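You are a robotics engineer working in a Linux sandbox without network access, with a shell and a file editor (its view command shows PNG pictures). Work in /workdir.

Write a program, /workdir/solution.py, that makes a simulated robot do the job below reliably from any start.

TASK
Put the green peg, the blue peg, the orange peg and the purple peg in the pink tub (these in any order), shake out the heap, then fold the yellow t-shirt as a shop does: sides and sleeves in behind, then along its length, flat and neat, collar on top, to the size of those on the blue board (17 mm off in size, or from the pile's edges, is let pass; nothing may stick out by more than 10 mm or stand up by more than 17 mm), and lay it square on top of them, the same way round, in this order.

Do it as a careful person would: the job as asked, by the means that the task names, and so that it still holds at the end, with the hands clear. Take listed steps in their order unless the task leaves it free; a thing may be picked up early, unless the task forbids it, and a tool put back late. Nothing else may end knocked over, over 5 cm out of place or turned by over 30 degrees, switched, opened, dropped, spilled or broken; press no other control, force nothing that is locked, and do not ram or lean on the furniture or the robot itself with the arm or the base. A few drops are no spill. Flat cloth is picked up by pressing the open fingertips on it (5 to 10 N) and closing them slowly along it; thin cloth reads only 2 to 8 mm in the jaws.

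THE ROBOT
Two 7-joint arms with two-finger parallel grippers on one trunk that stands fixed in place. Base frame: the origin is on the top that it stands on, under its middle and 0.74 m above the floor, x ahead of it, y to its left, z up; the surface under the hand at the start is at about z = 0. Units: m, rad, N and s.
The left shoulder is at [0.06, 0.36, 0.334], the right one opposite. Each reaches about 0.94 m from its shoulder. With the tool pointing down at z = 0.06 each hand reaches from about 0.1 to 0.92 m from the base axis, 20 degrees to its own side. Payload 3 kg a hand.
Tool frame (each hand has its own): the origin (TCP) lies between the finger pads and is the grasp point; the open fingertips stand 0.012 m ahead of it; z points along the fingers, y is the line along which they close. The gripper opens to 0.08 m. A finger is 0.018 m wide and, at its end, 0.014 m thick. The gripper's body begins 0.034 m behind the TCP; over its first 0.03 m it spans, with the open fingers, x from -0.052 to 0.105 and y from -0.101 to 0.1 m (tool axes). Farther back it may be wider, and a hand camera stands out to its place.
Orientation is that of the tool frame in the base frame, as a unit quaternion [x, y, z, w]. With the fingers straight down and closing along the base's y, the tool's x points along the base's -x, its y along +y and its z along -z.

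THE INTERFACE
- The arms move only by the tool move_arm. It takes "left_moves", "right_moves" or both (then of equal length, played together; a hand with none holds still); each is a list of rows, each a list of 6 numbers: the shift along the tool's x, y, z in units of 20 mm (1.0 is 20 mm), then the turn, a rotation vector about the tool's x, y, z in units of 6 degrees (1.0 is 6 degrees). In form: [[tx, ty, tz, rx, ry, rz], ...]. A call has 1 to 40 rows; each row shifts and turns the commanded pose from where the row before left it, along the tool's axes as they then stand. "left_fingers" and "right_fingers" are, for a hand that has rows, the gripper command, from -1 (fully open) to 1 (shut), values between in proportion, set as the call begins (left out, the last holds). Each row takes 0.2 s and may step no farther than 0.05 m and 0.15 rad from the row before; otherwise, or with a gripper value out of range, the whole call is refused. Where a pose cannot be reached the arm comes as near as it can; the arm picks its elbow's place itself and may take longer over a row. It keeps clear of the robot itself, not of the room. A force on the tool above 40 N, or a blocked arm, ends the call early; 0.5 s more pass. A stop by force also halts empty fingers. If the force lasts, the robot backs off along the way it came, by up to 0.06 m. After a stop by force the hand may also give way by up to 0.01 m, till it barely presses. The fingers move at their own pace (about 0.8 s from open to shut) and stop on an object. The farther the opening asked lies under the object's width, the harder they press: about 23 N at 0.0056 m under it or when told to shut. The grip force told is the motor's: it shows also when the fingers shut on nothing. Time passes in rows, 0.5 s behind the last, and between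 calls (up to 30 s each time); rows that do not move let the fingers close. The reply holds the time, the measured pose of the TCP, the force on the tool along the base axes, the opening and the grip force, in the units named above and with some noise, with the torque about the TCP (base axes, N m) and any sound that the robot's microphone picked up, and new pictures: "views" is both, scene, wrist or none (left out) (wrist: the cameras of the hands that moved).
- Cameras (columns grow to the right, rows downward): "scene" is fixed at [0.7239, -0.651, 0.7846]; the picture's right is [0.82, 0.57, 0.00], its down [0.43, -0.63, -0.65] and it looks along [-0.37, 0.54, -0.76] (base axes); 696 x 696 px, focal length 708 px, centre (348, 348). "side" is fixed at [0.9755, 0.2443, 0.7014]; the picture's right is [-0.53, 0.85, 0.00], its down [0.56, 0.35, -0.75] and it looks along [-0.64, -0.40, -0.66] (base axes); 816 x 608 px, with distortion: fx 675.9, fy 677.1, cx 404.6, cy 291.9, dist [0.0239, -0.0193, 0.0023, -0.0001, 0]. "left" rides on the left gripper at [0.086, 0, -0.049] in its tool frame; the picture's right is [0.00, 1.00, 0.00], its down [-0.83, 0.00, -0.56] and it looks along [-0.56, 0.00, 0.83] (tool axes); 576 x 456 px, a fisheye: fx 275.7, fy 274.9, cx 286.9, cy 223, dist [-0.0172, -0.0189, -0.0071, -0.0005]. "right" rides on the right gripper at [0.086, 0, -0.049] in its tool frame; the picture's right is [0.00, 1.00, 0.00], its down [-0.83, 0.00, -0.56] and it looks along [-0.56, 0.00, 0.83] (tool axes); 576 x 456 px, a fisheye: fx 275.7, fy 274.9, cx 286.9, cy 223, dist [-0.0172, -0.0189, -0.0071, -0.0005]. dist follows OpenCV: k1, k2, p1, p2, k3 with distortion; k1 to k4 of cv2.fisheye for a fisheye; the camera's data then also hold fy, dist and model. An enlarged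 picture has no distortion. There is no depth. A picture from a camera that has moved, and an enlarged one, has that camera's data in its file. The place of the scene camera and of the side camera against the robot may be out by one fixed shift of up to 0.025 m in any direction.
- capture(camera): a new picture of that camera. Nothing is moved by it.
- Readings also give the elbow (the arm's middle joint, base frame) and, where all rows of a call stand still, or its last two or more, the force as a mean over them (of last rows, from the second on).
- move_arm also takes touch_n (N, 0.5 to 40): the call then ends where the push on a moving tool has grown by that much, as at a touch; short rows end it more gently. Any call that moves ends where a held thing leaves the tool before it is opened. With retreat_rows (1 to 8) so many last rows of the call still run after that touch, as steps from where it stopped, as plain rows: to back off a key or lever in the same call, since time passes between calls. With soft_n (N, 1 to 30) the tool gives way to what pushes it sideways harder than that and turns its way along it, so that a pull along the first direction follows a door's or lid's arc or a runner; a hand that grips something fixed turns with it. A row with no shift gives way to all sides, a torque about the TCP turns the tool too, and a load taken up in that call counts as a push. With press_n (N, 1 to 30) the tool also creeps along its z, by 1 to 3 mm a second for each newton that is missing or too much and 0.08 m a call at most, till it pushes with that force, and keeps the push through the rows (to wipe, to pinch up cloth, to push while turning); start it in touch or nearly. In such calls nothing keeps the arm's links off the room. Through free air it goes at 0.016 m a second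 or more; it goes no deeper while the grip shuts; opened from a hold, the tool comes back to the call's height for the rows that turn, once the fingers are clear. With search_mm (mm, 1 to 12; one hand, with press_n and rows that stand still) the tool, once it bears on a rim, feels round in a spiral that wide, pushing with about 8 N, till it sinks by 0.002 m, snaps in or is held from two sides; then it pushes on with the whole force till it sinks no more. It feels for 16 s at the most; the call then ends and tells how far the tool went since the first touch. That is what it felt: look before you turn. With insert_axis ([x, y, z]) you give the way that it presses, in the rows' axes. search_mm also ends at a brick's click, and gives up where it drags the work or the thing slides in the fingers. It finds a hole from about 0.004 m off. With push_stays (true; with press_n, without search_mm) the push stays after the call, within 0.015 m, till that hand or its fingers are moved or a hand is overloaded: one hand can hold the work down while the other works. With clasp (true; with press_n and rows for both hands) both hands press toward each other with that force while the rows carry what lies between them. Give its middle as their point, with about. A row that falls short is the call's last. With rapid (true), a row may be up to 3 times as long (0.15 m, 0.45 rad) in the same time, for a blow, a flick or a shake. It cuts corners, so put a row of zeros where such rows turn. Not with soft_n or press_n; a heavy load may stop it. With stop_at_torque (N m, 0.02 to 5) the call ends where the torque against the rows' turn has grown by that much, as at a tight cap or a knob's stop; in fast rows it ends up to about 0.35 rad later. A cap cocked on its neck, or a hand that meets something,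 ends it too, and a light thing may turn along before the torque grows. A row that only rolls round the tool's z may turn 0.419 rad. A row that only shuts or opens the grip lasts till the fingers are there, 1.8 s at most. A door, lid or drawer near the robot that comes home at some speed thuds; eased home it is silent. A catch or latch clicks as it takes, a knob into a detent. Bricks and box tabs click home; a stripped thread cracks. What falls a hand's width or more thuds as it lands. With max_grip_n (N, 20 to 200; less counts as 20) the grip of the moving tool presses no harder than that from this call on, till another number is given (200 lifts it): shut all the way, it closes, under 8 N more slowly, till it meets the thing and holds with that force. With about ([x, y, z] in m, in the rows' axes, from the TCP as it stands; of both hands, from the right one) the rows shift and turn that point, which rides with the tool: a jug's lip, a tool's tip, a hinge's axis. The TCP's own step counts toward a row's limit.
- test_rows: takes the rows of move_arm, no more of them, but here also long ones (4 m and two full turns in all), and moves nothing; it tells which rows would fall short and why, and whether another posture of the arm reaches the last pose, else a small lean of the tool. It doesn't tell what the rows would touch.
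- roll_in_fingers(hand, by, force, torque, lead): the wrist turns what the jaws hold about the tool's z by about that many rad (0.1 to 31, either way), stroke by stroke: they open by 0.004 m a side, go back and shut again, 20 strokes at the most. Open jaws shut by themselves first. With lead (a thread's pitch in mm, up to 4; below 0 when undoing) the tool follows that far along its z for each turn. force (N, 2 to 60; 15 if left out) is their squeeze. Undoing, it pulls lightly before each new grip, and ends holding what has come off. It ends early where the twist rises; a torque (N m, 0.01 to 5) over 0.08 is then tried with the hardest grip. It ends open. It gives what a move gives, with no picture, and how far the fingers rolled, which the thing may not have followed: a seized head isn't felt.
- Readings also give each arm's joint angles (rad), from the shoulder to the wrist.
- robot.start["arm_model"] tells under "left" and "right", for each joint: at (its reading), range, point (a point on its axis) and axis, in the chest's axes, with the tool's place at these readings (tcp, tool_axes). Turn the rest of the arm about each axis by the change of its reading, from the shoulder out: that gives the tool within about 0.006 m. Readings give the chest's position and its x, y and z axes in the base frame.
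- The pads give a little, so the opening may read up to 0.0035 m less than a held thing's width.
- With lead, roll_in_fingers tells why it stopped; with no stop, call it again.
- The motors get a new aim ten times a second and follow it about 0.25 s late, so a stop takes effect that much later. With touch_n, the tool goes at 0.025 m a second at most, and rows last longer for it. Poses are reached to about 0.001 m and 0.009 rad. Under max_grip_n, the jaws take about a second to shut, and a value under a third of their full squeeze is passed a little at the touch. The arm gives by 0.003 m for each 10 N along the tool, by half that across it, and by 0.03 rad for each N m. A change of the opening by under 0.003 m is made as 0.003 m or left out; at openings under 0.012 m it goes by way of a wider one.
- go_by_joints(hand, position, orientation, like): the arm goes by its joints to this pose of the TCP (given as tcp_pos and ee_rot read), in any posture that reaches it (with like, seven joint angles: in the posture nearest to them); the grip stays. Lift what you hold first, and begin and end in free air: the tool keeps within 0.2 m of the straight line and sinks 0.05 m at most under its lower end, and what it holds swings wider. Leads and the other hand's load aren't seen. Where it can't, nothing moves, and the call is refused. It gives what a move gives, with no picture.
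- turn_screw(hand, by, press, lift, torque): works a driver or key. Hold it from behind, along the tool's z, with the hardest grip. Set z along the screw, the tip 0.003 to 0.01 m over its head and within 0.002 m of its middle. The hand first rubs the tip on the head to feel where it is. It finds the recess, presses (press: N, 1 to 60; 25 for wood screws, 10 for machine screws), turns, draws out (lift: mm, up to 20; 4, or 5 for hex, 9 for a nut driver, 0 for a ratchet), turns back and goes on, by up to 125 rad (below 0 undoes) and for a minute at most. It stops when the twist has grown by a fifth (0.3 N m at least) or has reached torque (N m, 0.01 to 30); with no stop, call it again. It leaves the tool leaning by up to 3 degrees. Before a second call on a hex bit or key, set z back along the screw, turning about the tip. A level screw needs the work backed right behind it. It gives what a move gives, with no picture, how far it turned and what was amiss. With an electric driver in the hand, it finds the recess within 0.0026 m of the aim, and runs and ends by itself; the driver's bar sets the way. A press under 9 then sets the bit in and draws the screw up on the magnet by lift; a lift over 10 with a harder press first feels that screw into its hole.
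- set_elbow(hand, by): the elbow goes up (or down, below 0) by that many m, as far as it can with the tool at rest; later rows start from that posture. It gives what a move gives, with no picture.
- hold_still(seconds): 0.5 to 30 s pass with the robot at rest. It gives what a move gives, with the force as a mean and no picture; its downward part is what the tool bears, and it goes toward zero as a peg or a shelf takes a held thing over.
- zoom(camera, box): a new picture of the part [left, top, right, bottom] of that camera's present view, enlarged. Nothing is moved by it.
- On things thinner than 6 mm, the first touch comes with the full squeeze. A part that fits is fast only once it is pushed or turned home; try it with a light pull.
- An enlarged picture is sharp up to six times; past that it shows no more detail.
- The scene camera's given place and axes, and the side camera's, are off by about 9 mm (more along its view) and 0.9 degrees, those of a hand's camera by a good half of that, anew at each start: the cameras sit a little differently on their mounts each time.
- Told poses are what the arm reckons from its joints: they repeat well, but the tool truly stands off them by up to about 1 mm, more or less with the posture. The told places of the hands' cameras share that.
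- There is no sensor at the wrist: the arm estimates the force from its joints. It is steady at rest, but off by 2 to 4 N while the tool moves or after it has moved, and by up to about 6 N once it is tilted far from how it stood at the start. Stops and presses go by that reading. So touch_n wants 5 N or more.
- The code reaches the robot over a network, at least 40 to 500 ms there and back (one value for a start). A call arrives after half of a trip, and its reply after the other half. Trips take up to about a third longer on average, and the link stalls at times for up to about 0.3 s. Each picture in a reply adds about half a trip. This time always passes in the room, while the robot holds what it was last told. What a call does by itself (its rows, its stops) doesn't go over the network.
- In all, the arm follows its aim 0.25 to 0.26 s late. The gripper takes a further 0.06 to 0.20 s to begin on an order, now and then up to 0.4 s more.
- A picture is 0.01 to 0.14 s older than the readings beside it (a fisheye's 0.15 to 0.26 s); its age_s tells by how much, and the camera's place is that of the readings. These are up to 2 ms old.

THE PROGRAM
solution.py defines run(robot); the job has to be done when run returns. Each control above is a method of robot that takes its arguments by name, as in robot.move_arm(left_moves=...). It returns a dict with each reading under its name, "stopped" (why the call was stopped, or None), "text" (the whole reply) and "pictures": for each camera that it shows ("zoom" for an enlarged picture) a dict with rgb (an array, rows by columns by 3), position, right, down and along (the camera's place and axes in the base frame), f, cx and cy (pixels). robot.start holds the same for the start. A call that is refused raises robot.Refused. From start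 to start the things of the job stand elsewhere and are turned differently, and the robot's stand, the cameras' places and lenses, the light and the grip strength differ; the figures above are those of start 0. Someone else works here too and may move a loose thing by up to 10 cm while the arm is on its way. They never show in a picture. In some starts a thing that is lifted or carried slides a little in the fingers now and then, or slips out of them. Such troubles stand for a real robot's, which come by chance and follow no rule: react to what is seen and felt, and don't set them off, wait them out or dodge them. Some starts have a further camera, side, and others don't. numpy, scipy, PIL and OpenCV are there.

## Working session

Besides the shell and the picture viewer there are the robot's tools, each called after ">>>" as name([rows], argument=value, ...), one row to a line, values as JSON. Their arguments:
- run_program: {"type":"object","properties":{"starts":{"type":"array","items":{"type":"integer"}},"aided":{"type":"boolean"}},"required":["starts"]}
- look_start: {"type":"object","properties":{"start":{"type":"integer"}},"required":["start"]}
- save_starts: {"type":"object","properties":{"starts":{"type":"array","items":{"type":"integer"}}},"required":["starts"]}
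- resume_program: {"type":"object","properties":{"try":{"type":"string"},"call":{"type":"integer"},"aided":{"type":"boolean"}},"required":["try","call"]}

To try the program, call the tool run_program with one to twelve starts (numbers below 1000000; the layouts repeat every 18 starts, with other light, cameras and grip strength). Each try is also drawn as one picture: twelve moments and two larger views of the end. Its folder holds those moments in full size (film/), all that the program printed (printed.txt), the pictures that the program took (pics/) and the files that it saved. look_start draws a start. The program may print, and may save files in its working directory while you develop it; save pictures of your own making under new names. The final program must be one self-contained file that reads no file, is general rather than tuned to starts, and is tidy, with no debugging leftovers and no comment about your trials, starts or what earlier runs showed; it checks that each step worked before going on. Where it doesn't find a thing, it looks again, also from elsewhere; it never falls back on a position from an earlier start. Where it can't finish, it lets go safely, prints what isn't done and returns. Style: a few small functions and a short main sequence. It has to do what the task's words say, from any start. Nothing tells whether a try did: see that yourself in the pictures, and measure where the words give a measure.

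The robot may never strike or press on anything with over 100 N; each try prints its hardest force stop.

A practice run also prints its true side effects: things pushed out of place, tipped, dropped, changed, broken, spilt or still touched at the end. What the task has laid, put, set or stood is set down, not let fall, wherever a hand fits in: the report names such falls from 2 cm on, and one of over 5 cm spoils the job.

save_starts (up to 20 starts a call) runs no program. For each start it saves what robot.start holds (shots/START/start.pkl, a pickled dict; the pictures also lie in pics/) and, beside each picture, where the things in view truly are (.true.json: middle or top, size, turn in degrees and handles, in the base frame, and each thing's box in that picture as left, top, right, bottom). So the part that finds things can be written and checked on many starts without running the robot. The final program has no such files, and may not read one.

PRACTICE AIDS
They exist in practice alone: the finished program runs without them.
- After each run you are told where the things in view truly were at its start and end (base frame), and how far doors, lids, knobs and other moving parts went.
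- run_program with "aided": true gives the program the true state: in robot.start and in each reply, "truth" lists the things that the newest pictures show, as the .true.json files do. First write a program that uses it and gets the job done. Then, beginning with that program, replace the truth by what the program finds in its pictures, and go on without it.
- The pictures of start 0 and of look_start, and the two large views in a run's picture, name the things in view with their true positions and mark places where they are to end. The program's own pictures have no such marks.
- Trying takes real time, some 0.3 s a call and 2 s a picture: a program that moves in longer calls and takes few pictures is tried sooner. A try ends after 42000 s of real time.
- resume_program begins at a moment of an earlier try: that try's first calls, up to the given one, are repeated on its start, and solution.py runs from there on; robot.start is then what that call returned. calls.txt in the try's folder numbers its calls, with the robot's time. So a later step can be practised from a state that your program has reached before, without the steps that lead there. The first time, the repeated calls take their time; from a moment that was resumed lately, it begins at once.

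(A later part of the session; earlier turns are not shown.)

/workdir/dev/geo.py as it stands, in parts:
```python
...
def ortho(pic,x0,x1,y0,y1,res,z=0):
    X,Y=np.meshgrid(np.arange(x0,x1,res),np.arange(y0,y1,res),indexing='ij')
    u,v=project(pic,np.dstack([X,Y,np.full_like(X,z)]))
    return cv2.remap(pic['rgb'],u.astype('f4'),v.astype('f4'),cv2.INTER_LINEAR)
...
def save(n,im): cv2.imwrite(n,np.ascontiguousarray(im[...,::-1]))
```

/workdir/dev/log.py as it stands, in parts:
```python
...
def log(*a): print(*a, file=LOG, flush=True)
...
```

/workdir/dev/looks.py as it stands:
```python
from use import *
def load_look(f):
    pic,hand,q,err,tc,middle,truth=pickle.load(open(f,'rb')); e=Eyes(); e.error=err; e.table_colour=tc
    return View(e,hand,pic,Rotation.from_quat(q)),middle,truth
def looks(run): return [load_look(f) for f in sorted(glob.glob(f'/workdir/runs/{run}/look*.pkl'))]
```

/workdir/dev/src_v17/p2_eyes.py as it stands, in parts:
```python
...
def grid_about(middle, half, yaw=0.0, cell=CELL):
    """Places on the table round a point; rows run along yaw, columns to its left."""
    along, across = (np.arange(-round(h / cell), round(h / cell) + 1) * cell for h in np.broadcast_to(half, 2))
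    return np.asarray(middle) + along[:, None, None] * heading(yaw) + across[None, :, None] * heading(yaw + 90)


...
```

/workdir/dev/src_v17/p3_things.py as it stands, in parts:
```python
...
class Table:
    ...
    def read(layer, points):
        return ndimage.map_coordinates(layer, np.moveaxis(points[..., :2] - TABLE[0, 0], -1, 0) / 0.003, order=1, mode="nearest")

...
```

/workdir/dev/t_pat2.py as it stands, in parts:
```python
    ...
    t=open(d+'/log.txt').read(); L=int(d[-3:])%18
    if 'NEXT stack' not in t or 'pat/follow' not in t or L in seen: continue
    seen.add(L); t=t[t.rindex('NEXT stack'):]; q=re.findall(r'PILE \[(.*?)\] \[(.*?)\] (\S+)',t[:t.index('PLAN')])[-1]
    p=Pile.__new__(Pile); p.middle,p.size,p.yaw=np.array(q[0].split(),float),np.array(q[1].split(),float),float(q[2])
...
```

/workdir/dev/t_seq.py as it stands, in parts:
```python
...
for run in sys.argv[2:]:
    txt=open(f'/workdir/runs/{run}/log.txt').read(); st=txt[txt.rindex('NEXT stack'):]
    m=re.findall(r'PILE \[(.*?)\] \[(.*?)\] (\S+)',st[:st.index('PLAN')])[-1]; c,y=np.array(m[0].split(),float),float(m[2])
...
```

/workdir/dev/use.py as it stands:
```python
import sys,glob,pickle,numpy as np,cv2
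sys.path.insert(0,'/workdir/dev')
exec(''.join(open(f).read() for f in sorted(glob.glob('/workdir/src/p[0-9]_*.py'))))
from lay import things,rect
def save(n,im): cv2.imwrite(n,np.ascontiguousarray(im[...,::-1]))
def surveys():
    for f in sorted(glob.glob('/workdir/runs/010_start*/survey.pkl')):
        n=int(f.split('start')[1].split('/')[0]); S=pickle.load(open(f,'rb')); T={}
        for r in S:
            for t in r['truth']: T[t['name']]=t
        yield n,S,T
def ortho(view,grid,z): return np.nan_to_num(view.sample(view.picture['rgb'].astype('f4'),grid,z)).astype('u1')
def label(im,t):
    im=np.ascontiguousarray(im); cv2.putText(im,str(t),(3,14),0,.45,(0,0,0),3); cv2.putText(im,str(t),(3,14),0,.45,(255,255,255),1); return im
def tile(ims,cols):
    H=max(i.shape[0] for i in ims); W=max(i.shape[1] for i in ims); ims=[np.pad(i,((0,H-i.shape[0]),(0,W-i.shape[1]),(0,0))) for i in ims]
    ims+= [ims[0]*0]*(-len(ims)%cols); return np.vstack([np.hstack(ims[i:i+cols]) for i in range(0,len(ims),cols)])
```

```bash
cd /workdir; cat solution.py | sed -n 1,520p
```

```text
"""Put four pegs in a tub, shake out a t-shirt, fold it and lay it on a pile.

A pose is [x, y, z, yaw, pitch, roll] (m, degrees). With no pitch or roll the fingers point down and close along
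yaw + 90, and the hand's camera looks toward yaw; a positive pitch raises the camera's side.
"""
import copy
import itertools
import re
from collections import namedtuple
from contextlib import suppress

import cv2
import numpy as np
from scipy import ndimage
from scipy.optimize import least_squares
from scipy.spatial.transform import Rotation

HANDS = ("left", "right")
SIDES = {"left": 1, "right": -1}
SHOULDER = {"left": np.array([0.06, 0.36, 0.334]), "right": np.array([0.06, -0.36, 0.334])}
WRIST_MIDDLE = {"left": -47, "right": 45}  # yaw, from the arm's bearing, in the middle of the last joint's range
PARK = {"left": np.array([0.28, 0.7, 0.32, 0, 0, 0]), "right": np.array([0.38, -0.58, 0.32, 15, 0, 0])}
DOWN = Rotation.from_quat([0, 1, 0, 0])
LENS = np.array([0.086, 0, -0.049])
TRAVEL_Z = 0.15
FOLDED = 0.228  # the least distance of a wrist from its shoulder, unless the elbow swings aside
BOTH_HANDS = 0.915  # the farthest from either shoulder that the two hands can lay a shirt
# Spheres (x, y, z, radius; tool frame) that enclose a gripper and its wrist.
HAND_SPHERES = np.array([[0, y, -0.066, 0.04] for y in (-0.07, -0.025, 0.025, 0.07)]
                        + [[0, 0, z, 0.055] for z in (-0.13, -0.19, -0.25)]
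                        + [[0, y, -0.01, 0.025] for y in (-0.025, 0.025)]
                        + [[0.08, 0, -0.06, 0.035], [-0.028, 0, -0.055, 0.03], [-0.058, 0, -0.13, 0.04]])
# The mast and the arms' bases as upright posts with round tops: x, y, height, radius.
POSTS = np.array([[0, 0, 0.05, 0.055], [0, 0, 0.9, 0.03]]
                 + [[0.06, y, *size] for y in (0.36, -0.36) for size in ((0.1, 0.108), (0.36, 0.075))])
# Points on the underside of a gripper's body, camera and fingers.
UNDERSIDE = np.array([[x, y, -0.034] for x in (-0.022, 0.022) for y in np.linspace(-0.101, 0.101, 11)]
                     + [[x, y, -0.06] for x in (-0.032, 0.032) for y in np.linspace(-0.101, 0.101, 5)]
                     + [[x, y, -0.034] for x in (-0.052, 0.05, 0.08, 0.105) for y in (-0.022, 0.022)]
                     + [[x, y, 0.003] for x in (-0.009, 0.009) for y in (-0.028, 0, 0.028)])


class Trouble(Exception):
    """A step did not go as planned."""


class OutOfReach(Trouble):
    """An arm fell short of where it was sent."""


# ---------------------------------------------------------------- geometry

def heading(degrees):
    return np.stack([np.cos(np.radians(degrees)), np.sin(np.radians(degrees))], -1)


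def bearing(vector):
    return np.degrees(np.arctan2(vector[..., 1], vector[..., 0]))


def wrap(degrees):
    return (degrees + 180) % 360 - 180


def near(yaw, other):
    """The same line as yaw, counted nearest to another bearing."""
    return other + wrap(2 * (yaw - other)) / 2


def norm(vectors):
    return np.linalg.norm(vectors, axis=-1)


def unit(vectors):
    return vectors / (norm(vectors)[..., None] + 1e-12)


def pose_at(xy, z, yaw=0.0, pitch=0.0, roll=0.0):
    return np.array([xy[0], xy[1], z, yaw, pitch, roll], float)


def raised(pose, z):
    return pose_at(pose, z, *pose[3:])


def rotation(poses):
    return Rotation.from_euler("ZYX", poses[..., 3:], degrees=True) * DOWN


def on_tool(poses, points):
    """Base coordinates of points that ride with the tool, for each pose."""
    return poses[:, None, :3] + np.einsum("nij,kj->nki", rotation(poses).as_matrix(), points)


def wrist_turn(hand, poses):
    """How far the last joint stands from the middle of its range."""
    return poses[..., 3] - bearing(poses[..., :2] - SHOULDER[hand][:2]) - WRIST_MIDDLE[hand]


def arm_joints(hand, poses):
    """With the elbow up: the wrist's centre and the elbow, from the shoulder, and the last joint's turn."""
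    frames = rotation(poses).as_matrix()
    axis = frames[..., 2]
    flange = poses[:, :3] - 0.207 * axis - SHOULDER[hand]
    forearm = unit(flange * [1, 1, 0]) - [0, 0, 0.3]
    for _ in range(3):
        offset = unit(forearm - axis * np.sum(forearm * axis, 1, keepdims=True))
        wrist = flange - 0.088 * offset
        along = np.clip((norm(wrist) ** 2 - 0.0476) / (2 * norm(wrist)), -0.32, 0.32)[:, None]
        up = unit([0, 0, 1] - unit(wrist) * unit(wrist)[:, 2:])
        elbow = unit(wrist) * along + up * np.sqrt(0.3266 ** 2 - along ** 2)
        forearm = unit(wrist - elbow) + 0.1 * up
    turn = -bearing(-np.einsum("ni,nij->nj", offset, frames)[:, :2] * [1, -1]) - WRIST_MIDDLE[hand]
    return wrist, elbow, wrist_turn(hand, poses) + wrap(turn - wrist_turn(hand, poses))


def unwound(hand, pose):
    """The same pose with its yaw counted within the last joint's range."""
    turn = arm_joints(hand, pose[None])[2][0]
    return pose + [0, 0, 0, wrap(turn) - turn, 0, 0]


def reach_margin(hand, poses, folded=FOLDED):
    """About how many metres the poses lie inside what the arm reaches."""
    wrist, _, turn = arm_joints(hand, poses)
    return np.min([norm(wrist) - folded, 0.7 - norm(wrist), (155 - abs(turn)) / 500, (78 - abs(poses[:, 4])) / 100], 0)


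def arm_spheres(hand, poses):
    """Centres and radii of spheres round the hand and the forearm."""
    wrist, elbow = arm_joints(hand, poses)[:2]
    forearm = SHOULDER[hand] + wrist[:, None] + np.linspace(0, 1, 5)[:, None] * (elbow - wrist)[:, None]
    return (np.concatenate([on_tool(poses, HAND_SPHERES[:, :3]), forearm], 1),
            np.concatenate([HAND_SPHERES[:, 3], [0.075] * 5]))


def arms_apart(paths):
    """The distance between the two arms at each step of their paths."""
    (left, left_radii), (right, right_radii) = (arm_spheres(hand, paths[hand]) for hand in HANDS)
    squares = norm(left)[..., None] ** 2 + norm(right)[:, None] ** 2 - 2 * left @ right.swapaxes(1, 2)
    return (np.sqrt(abs(squares)) - left_radii[:, None] - right_radii).min((1, 2))


def body_margin(poses):
    """The distance of a gripper from the mast and from the arms' bases."""
    centres = on_tool(poses, HAND_SPHERES[:, :3])[:, :, None]
    offsets = centres - np.concatenate([np.broadcast_to(POSTS[:, :2], centres.shape[:2] + (len(POSTS), 2)),
                                        np.minimum(centres[..., 2:], POSTS[:, 2:3])], -1)
    return (norm(offsets) - POSTS[:, 3] - HAND_SPHERES[:, 3:]).min((1, 2))


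def shoulder_margin(hand, poses):
    """The distance of a gripper from the other arm's shoulder, whichever way that is turned."""
    centres = on_tool(poses, HAND_SPHERES[:, :3])
    return (norm(centres - SHOULDER[hand] * [1, -1, 1]) - HAND_SPHERES[:, 3] - 0.135).min(1)


def part(ways, first, last=None):
    return {hand: way[first:last] for hand, way in ways.items()}


def interpolate(waypoints, step=0.048, turn=0.145):
    """Rows for each hand from its first waypoint through the others, the hands keeping time."""
    rows = {hand: [] for hand in waypoints}
    for legs in zip(*(zip(way[:-1], way[1:]) for way in waypoints.values())):
        need = max(max(norm(b[:3] - a[:3]) / step, np.radians(np.hypot(*(b - a)[4:]) + abs(b[3] - a[3])) / turn)
                   for a, b in legs)
        for hand, (a, b) in zip(waypoints, legs):
            rows[hand] += list(np.linspace(a, b, max(1, int(np.ceil(need))) + 1)[1:])
    return {hand: np.array(path) for hand, path in rows.items()}


def swing(hand, start, end):
    """Waypoints through free air: up, round the shoulder, and down."""
    a, b = (np.r_[norm(p[:2] - SHOULDER[hand][:2]), bearing(p[:2] - SHOULDER[hand][:2]), max(p[2], TRAVEL_Z), p[3:]]
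            for p in (start, end))
    arc = [pose_at(SHOULDER[hand][:2] + p[0] * heading(p[1]), *p[2:]) for p in np.linspace(a, b, 3)]
    return [start] + arc + [end]


def camera_at(hand, position, yaw, pitch=22):
    """The pose that puts the hand's camera at a position."""
    pose = pose_at(position, position[2], yaw, pitch)
    pose[:3] -= rotation(pose).apply(LENS)
    return unwound(hand, pose)


# ---------------------------------------------------------------- moving

class Arms:
    """The robot's two arms; every move is checked before and after."""

    def __init__(self, robot):
        self.robot, self.state, self.table, self.closed = robot, robot.start, None, set()

    def pose(self, hand):
        angles = (Rotation.from_quat(self.state[hand + "_ee_rot"]) * DOWN.inv()).as_euler("ZYX", degrees=True)
        return unwound(hand, np.r_[self.state[hand + "_tcp_pos"], angles])

    def opening(self, hand):
        return self.state[hand + "_finger_gap"]

    def clear(self, paths):
        """Whether the arms stay apart, or come no closer than at the ends of their paths."""
        count = len(next(iter(paths.values())))
        gaps = arms_apart({hand: np.vstack([self.pose(hand), paths.get(hand, [self.pose(hand)] * count)]) for hand in HANDS})
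        return gaps.min() > min(0.013, gaps[0], gaps[-1]) - 0.003

    def rows(self, paths):
        """Paths of poses as the robot's rows."""
        rows = {}
        for hand, path in paths.items():
            poses = np.vstack([self.pose(hand), path])
            turns = rotation(poses)
            shifts = turns[:-1].inv().apply(np.diff(poses[:, :3], axis=0)) / 0.02
            rows[hand + "_moves"] = np.c_[shifts, (turns[:-1].inv() * turns[1:]).as_rotvec(True) / 6].tolist()
        return rows

    def holds(self, hand):
        return hand in self.closed and self.opening(hand) > 0.0006

    def route(self, waypoints, step=0.048):
        """Rows through waypoints; they rise over things, and bulge where an arm would fold too tightly between them."""
        paths = interpolate({hand: [self.pose(hand), *way] for hand, way in waypoints.items()}, step)
        for hand, path in paths.items():
            least = min(FOLDED, *norm(arm_joints(hand, np.array([self.pose(hand), *waypoints[hand]]))[0]))
            cramp = (least - norm(arm_joints(hand, path)[0])).clip(0)
            path[:, :2] += 1.2 * cramp[:, None] * unit(path[:, :2] - SHOULDER[hand][:2])
            path[:, 2] -= self.table.headroom(path).clip(None, 0) if self.table else 0
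        return interpolate({hand: [self.pose(hand), *path] for hand, path in paths.items()}, 0.049, 0.148)

    def shortfall(self, waypoints, steps=(0.048, 0.06, 0.08, 0.12, 0.3)):
        """About how far the arms would fall short of waypoints; nothing moves."""
        for step in steps:
            paths = interpolate({hand: [self.pose(hand), *way] for hand, way in waypoints.items()}, step, max(3 * step, 0.145))
            if all(len(path) <= 40 for path in paths.values()):
                break
        text = self.robot.test_rows(**self.rows(part(paths, 0, 40)))["text"]
        return sum(0.004 * rows.count(",") + float(metres) + 0.1 * float(radians) for rows, metres, radians
                   in re.findall(r"short: row ([\d, ]+).*?by ([\d.]+) m and ([\d.]+) rad", text))

    def raise_elbows(self, hands, allowed=0.035):
        for hand in hands:
            sag = SHOULDER[hand][2] + arm_joints(hand, self.pose(hand)[None])[1][0, 2] - self.state[hand + "_elbow"][2]
            if sag > allowed:
                self.state = self.robot.set_elbow(hand=hand, by=float(sag + 0.02))

    def twisted(self, hand):
        return (np.abs(self.state[hand + "_joint angles"])[[2, 4]] > [0.7, 1.2]).any()

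    def untwist(self, hand, goal):
        """Take a hand through free air by its joints, into the plain posture with the elbow up."""
        side, out = SIDES[hand], bearing(goal[:2] - SHOULDER[hand][:2])
        like = np.radians([-side * out, -17, 0, 137, 0, 57, side * (goal[3] - out)])
        with suppress(self.robot.Refused):
            self.state = self.robot.go_by_joints(hand=hand, position=goal[:3].tolist(), like=like.tolist(),
                                                 orientation=rotation(goal).as_quat().tolist())

    def play(self, paths, opening=None, views="none", **options):
        """Run rows of poses, past any that are just out of reach; raise Trouble where the arms don't get there.

        With cloth in both hands a near miss is let pass, and a blocked arm gets one more try."""
        if opening is not None:
            self.closed = self.closed | set(paths) if opening == 0 else self.closed - set(paths)
        fingers = {hand + "_fingers": float(np.clip(1 - opening / 0.04, -1, 1)) for hand in paths if opening is not None}
        laden = all(map(self.holds, HANDS))
        for attempt in range(6):
            count = len(next(iter(paths.values())))
            try:
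                self.state = self.robot.move_arm(**self.rows(part(paths, 0, 40)), **fingers, **options,
                                                 views=views if count <= 40 else "none")
            except self.robot.Refused as refusal:
                raise Trouble(f"a move was refused: {refusal}")
            stopped = self.state["stopped"]
            if stopped and ("touch_n" in options or opening == 0):
                return
            if stopped and not (laden and attempt == 0 and "blocked" in stopped):
                raise Trouble(f"a move was stopped: {stopped}")
            done = min([count, 40, *map(int, re.findall(r"(?:the arm can:|stopped in) row (\d+)", self.state["text"]))])
            miss = max(norm(self.pose(hand)[:3] - path[done - 1, :3]) for hand, path in paths.items())
            if done == count and miss < (0.03 if laden else 0.012):
                return
            if done == count or miss > (0.05 if laden else 0.03):
                break
            self.raise_elbows(paths)
            paths = interpolate({hand: [self.pose(hand), *path[done:]] for hand, path in paths.items()}, 0.0499, 0.149)
        raise OutOfReach("a place is out of reach")

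    def follow(self, waypoints, step=0.048, **options):
        self.play(self.route(waypoints, step), **options)

    def carry(self, waypoints, step=0.025):
        """Follow waypoints slowly; if the elbows would drift astray so, raise them and take the pace that does best."""
        if self.shortfall(waypoints, [step]) > 0.005:
            self.raise_elbows(waypoints, 0)
            step = min((step, 0.036, 0.048), key=lambda step: round(self.shortfall(waypoints, [step]), 2))
        self.follow(waypoints, step)

    def shut(self, hands, **options):
        """Shut the fingers and wait for their grip."""
        for _ in range(2):
            self.play({hand: np.tile(self.pose(hand), (3, 1)) for hand in hands}, opening=0, **options)
            if all(self.state[hand + "_grip_force"] > 11 for hand in hands):
                return

    def rise(self, hand, z):
        """Raise a hand; where the other arm is in its way, it first backs off toward its own shoulder."""
        for back in (0, 0.04, 0.08):
            pose = self.pose(hand)
            aside = pose_at(pose[:2] + back * unit(SHOULDER[hand][:2] - pose[:2]), pose[2] + 0.02, *pose[3:])
            with suppress(OutOfReach):
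                return self.follow({hand: [aside, raised(aside, z)]}) if pose[2] < z - 0.02 else None

    def travel(self, goals, **options):
        """Take empty hands through free air, together or else one after the other."""
        ways = {hand: swing(hand, self.pose(hand), goal) for hand, goal in goals.items()}
        for waits in [None, *ways]:
            timed = {hand: way if waits is None else [way[0]] * 4 + way if hand == waits else way + [way[-1]] * 4
                     for hand, way in ways.items()}
            paths = self.route({hand: way[1:] + [way[-1]] for hand, way in timed.items()})
            if self.clear(paths):
                return self.play(paths, **options)
        if all(goal is PARK[hand] for hand, goal in goals.items()):
            raise Trouble("the arms are in each other's way")
        self.travel(PARK)
        paths = self.route({hand: swing(hand, self.pose(hand), goal)[1:] + [goal] for hand, goal in goals.items()})
        if not self.clear(paths):
            raise Trouble("the arms are in each other's way")
        self.play(paths, **options)


# ---------------------------------------------------------------- seeing

CELL = 0.002
# Each colour as a range of directions (degrees) and of distances from the table's own colour, in log chroma.
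COLOURS = {"table": (0, 360, 0, 0.17), "yellow": (80, 135, 0.2, 9), "green": (140, 195, 0.25, 9),
           "orange": (15, 78, 0.19, 9), "blue": (195, 255, 0.6, 9), "purple": (258, 310, 0.3, 9),
           "pink": (262, 325, 0.24, 0.8), "board": (200, 240, 0.56, 0.9), "white": (205, 250, 0.3, 0.55)}


class View:
    """One picture from a hand's camera."""

    def __init__(self, eyes, hand, picture, tool):
        self.eyes, self.hand, self.picture, self.tool = eyes, hand, picture, tool
        light = np.log(cv2.GaussianBlur(picture["rgb"].astype("f4"), (0, 0), 0.7) + 8)
        self.grey, chroma = light.mean(2), -np.diff(light, axis=2)
        if hand not in eyes.table_colour:
            ahead = self.sample(chroma, grid_about([0.3, 0], [0.15, 0.3], cell=0.005), 0)
            colour = np.nanmedian(ahead, (0, 1))
            for _ in range(3):
                colour = np.median(chroma[norm(chroma - colour) < 0.17], 0)
            eyes.table_colour[hand] = colour
        self.chroma, self.sampled = (chroma - eyes.table_colour[hand]).astype("f4"), None

    def mount(self, error=None):
        """The camera's place and axes, put right by the error of its mount."""
        error = self.eyes.error[self.hand] if error is None else error
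        axes = np.array([self.picture[name] for name in ("right", "down", "along")])
        return (self.picture["position"] + self.tool.apply(error[:3]),
                Rotation.from_rotvec(self.tool.apply(error[3:])).apply(axes))

    def pixels(self, points):
        """Where points show in the picture; far outside it where the fingers hide them."""
        position, axes = self.mount()
        x, y, z = np.moveaxis((points - position) @ axes.T, -1, 0)
        scale, picture = 1 / np.maximum(z, 1e-3), self.picture
        if "dist" in picture:
            angle = np.arctan2(np.hypot(x, y), z)
            scale = angle * np.polyval([*picture["dist"][::-1], 1], angle ** 2) / (np.hypot(x, y) + 1e-9)
        pixels = np.stack([picture["cx"] + picture["f"] * scale * x,
                           picture["cy"] + picture.get("fy", picture["f"]) * scale * y], -1)
        return np.where(((y < 0.27 * z) & (z > 0.55 * np.hypot(x, y)))[..., None], pixels, -99).astype("f4")

    def sample(self, layer, grid, z):
        """A layer of the picture as it falls on a grid of places at one height; NaN where unseen."""
        pixels = self.pixels(np.dstack([grid, np.full(grid.shape[:2], z)]))
        return cv2.remap(layer, pixels, None, cv2.INTER_LINEAR, borderValue=(np.nan,) * 4)

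    def shows(self, grid, z, *colours):
        """1 where one of the colours shows on the grid, 0 where none does, NaN where unseen."""
        key = grid.shape, *grid[0, :2].ravel(), z, *self.eyes.error[self.hand]
        if not self.sampled or self.sampled[0] != key:
            chroma = self.sample(self.chroma, grid, z)
            self.sampled = key, bearing(chroma) % 360, norm(chroma)
        _, hue, strength = self.sampled
        found = [(hue >= a) & (hue <= b) & (strength >= low) & (strength < high)
                 for a, b, low, high in map(COLOURS.get, colours)]
        return np.where(np.isnan(strength), np.nan, np.any(found, 0))


def grid_about(middle, half, yaw=0.0, cell=CELL):
    """Places on the table round a point; rows run along yaw, columns to its left."""
    along, across = (np.arange(-round(h / cell), round(h / cell) + 1) * cell for h in np.broadcast_to(half, 2))
    return np.asarray(middle) + along[:, None, None] * heading(yaw) + across[None, :, None] * heading(yaw + 90)


TABLE = grid_about([0.5, 0], [0.62, 1.0], cell=0.003)


def disc(radius):
    return cv2.getStructuringElement(cv2.MORPH_ELLIPSE, (2 * radius + 1,) * 2)


def opened(mask, radius):
    return cv2.morphologyEx(mask.astype("u1"), cv2.MORPH_OPEN, disc(radius)) > 0


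def closed(mask, radius):
    return cv2.morphologyEx(mask.astype("u1"), cv2.MORPH_CLOSE, disc(radius)) > 0


def grown(mask, radius):
    return cv2.dilate(mask.astype("u1"), disc(radius)) > 0


def blobs(mask, least=1):
    """The connected parts of a mask with at least so many cells, the largest first."""
    count, labels, stats, _ = cv2.connectedComponentsWithStats(mask.astype("u1"))
    return [labels == i for i in sorted(range(1, count), key=lambda i: -stats[i, 4]) if stats[i, 4] >= least]


def box_round(points):
    """The smallest rectangle round points: middle, (length, width), and the bearing of its length."""
    middle, size, yaw = cv2.minAreaRect(points.astype("f4"))
    return np.array(middle), np.array(sorted(size)[::-1]), yaw if size[0] >= size[1] else yaw + 90


class Eyes:
    """The two hand cameras."""

    def __init__(self):
        self.error = {hand: np.zeros(6) for hand in HANDS}
        self.table_colour = {}

    def view(self, state, hand, name=None):
        return View(self, hand, state["pictures"][name or hand], Rotation.from_quat(state[hand + "_ee_rot"]))

    def calibrate(self, sightings):
        """Find the mounts' errors from (view, name, place) sightings of pegs that lie still."""
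        rays = []
        for view, name, place in sightings:
            position, axes = view.mount()
            rays.append(axes @ (np.r_[place, PEG_Z] - position))
        names = np.array([name for _, name, _ in sightings])

        def misses(values):
            errors, places = dict(zip(HANDS, values.reshape(2, 6) * MOUNT_PLAY)), []
            for (view, _, _), ray in zip(sightings, rays):
                position, axes = view.mount(errors[view.hand])
                way = ray @ axes
                places.append(position[:2] + way[:2] * (PEG_Z - position[2]) / way[2])
            places, weights = np.array(places), 1 / (0.0005 + 0.003 * norm(np.array(rays)))
            for name in set(names):
                places[names == name] -= np.average(places[names == name], 0, weights[names == name] ** 2)
            return np.r_[(places * weights[:, None]).ravel(), values]

        self.error = dict(zip(HANDS, least_squares(misses, np.zeros(12), loss="soft_l1").x.reshape(2, 6) * MOUNT_PLAY))


PEG_Z = 0.013
MOUNT_PLAY = np.array([0.004] * 3 + [0.007] * 3)


def pegs_in(view, colour, grid):
    """Middle and bearing of all that looks like a peg of that colour on the bare table."""
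    seen, table, found = view.shows(grid, PEG_Z, colour), view.shows(grid, PEG_Z, "table") == 1, []
    glare = view.shows(grid, PEG_Z, "yellow" if colour == "orange" else colour)
    cell = norm(grid[1, 0] - grid[0, 0])
    for blob in blobs(closed(seen + glare > 0, 1), 0.0005 / cell ** 2):
        middle, (length, width), _ = box_round(grid[blob])
        rim = grown(blob, round(0.012 / cell)) & ~blob
        shaped = 0.052 < length < 0.095 and 0.011 < width < 0.048
        if shaped and seen[blob].mean() > 0.15 and table[rim].mean() > 0.35 and not np.isnan(seen[rim]).any():
            found.append((grid[blob].mean(0), bearing(np.linalg.eigh(np.cov(grid[blob].T))[1][:, 1])))
    return found


# ---------------------------------------------------------------- the things on the table

def covered(views, grid, z, *colours):
    """The cells where some view shows one of the colours."""
    return np.any([opened(view.shows(grid, z, *colours) == 1, 1) for view in views], 0)


def agreed(views, grid, heights, *colours):
    """The cells that are seen, and where no view shows anything but these colours at any of the heights."""
    seen = np.array([view.shows(grid, z, *colours) for view in views for z in heights])
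    return (seen == 1).any(0) & (seen != 0).all(0)


def inside(grid, middle, size, yaw):
    return (abs((grid - middle) @ heading(np.array([yaw, yaw + 90])).T) < np.asarray(size) / 2).all(-1)


def hull(mask):
    return cv2.fillConvexPoly(np.zeros(mask.shape, "u1"), cv2.convexHull(cv2.findNonZero(mask.astype("u1"))), 1) > 0


class Table:
    """Where cloth may lie, and how high things stand."""

    def __init__(self, views, pile=None):
        seen = np.array([view.shows(TABLE, 0, "table", "yellow") for view in views])
        top = inside(TABLE, *box_round(TABLE[blobs(opened((seen == 1).sum(0) > 0.4 * (seen >= 0).sum(0), 4))[0]]))
        bare = closed(covered(views, TABLE, 0, "table", "yellow") & top, 5)
        tall = opened(~bare & ~covered(views, TABLE, 0.045, "table", "yellow") & top, 6)
        if pile:
            tall &= ~inside(TABLE, pile.middle, pile.size + 0.07, pile.yaw)
            bare &= ~inside(TABLE, (pile.middle + pile.in_reach()) / 2, pile.size + 0.02, pile.yaw)
        self.room = (ndimage.distance_transform_edt(bare) - ndimage.distance_transform_edt(~bare)) * 0.003
        self.height = np.zeros(bare.shape)
        self.add(grown(tall, 2), 0.062)
        self.without_pile = self.height
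        if pile:
            self.set_pile(pile)

    def set_pile(self, pile):
        self.height = self.without_pile
        self.add(inside(TABLE, pile.middle, pile.size + 0.03, pile.yaw), 0.008)
```

```bash
cd /workdir/dev; export OMP_NUM_THREADS=1; ls -la --time-style=full-iso ../runs/040_start432/film.png; grep -n "zoom" ../runs/040_start432/log.txt | tail -3; grep -n -i "stopped\|Looking" ../runs/040_start448/log.txt | head; cat > t_last.py <<'E'
from looks import *
import re
# t_last.py cols run... : the last look, in the pile's frame
ims=[]
for run in sys.argv[2:]:
    txt=open(f'/workdir/runs/{run}/log.txt').read(); st=txt[txt.rindex('NEXT stack'):]
    m=re.findall(r'PILE \[(.*?)\] \[(.*?)\] (\S+)',st[:st.index('PLAN')])[-1]; c,y=np.array(m[0].split(),float),float(m[2])
    f=sorted(glob.glob(f'/workdir/runs/{run}/look*.pkl'))[-1]
    v=load_look(f)[0]; g=grid_about(c,0.16,y,0.16/200); im=np.ascontiguousarray(ortho(v,g,0.066)[::-1,::-1]); s=200/0.16
    cv2.rectangle(im,(int(200-.0945*s),int(200-.1145*s)),(int(200+.0945*s),int(200+.1145*s)),(255,0,0),1)
    ims.append(label(im,run[-3:]+' '+f[-7:-4]))
save('v/a.jpg',tile(ims,int(sys.argv[1])))
E
python t_last.py 4 $(cd ../runs; ls -d 040_start*)
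```

```text
-rw-r--r-- 1 agent agent 1118219 1970-01-01 00:00:00.000000000 +0000 ../runs/040_start432/film.png
136:100 zoom stack/see_pile/look_saved/look t=None real=1554 
174:125 zoom square_on_pile/look_saved/look t=None real=2481 
199:139 zoom square_on_pile/look_saved/look t=None real=2716 
73:59 move_arm fold_shirt/spread/follow/play t=154.7 real=578 stopped in row 4 (right hand): the force on the tool changed by as much as was asked; the commanded pose now lies on the row's line, as far along as the tool got | l4 [0.2892, 0.1583, 0.4055] [-35, 0, 0] F[2.9, -0.3, -1.4] g0.0049 23.8 el[0.3, -0.9, 0.3, 2.6, 0.2, 1.4, -0.1] | r4 [0.6873, -0.1194, 0.4351] [145, 1, -2] F[-3.0, 0.5, -1.3] g0.0034 22.5 el[0.4, 0.3, -0.1, 1.4, 0.0, 1.4, -2.2]
74:       ["stopped in row 4 (right hand): the force on the tool changed by as much as was asked; the commanded pose now lies on the row's line, as far along as the tool got"]
126:93 move_arm fold_second_side/lay_down/follow/play t=257.5 real=1410 stopped in row 7 (left hand): the force on the tool passed its limit at 40 N (the readings are from after the stop); the commanded pose is now the measured one | l12 [0.6206, 0.0509, 0.0255] [-134, -6, -1] F[1.5, -0.3, 0.1] g0.016 0.1 el[-0.1, 0.9, 0.6, 1.8, -0.6, 0.8, -1.5] | r12 [0.3806, -0.2535, 0.0257] [51, 3, 26] F[-0.3, 0.8, 0.1] g0.0161 0.0 el[0.6, 0.3, -0.3, 2.6, 0.7, 0.7, -1.3]
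127:       ['stops so far: 1, the hardest at 40 N', 'stopped in row 7 (left hand): the force on the tool passed its limit at 40 N (the readings are from after the stop); the commanded pose is now the measured one']
```

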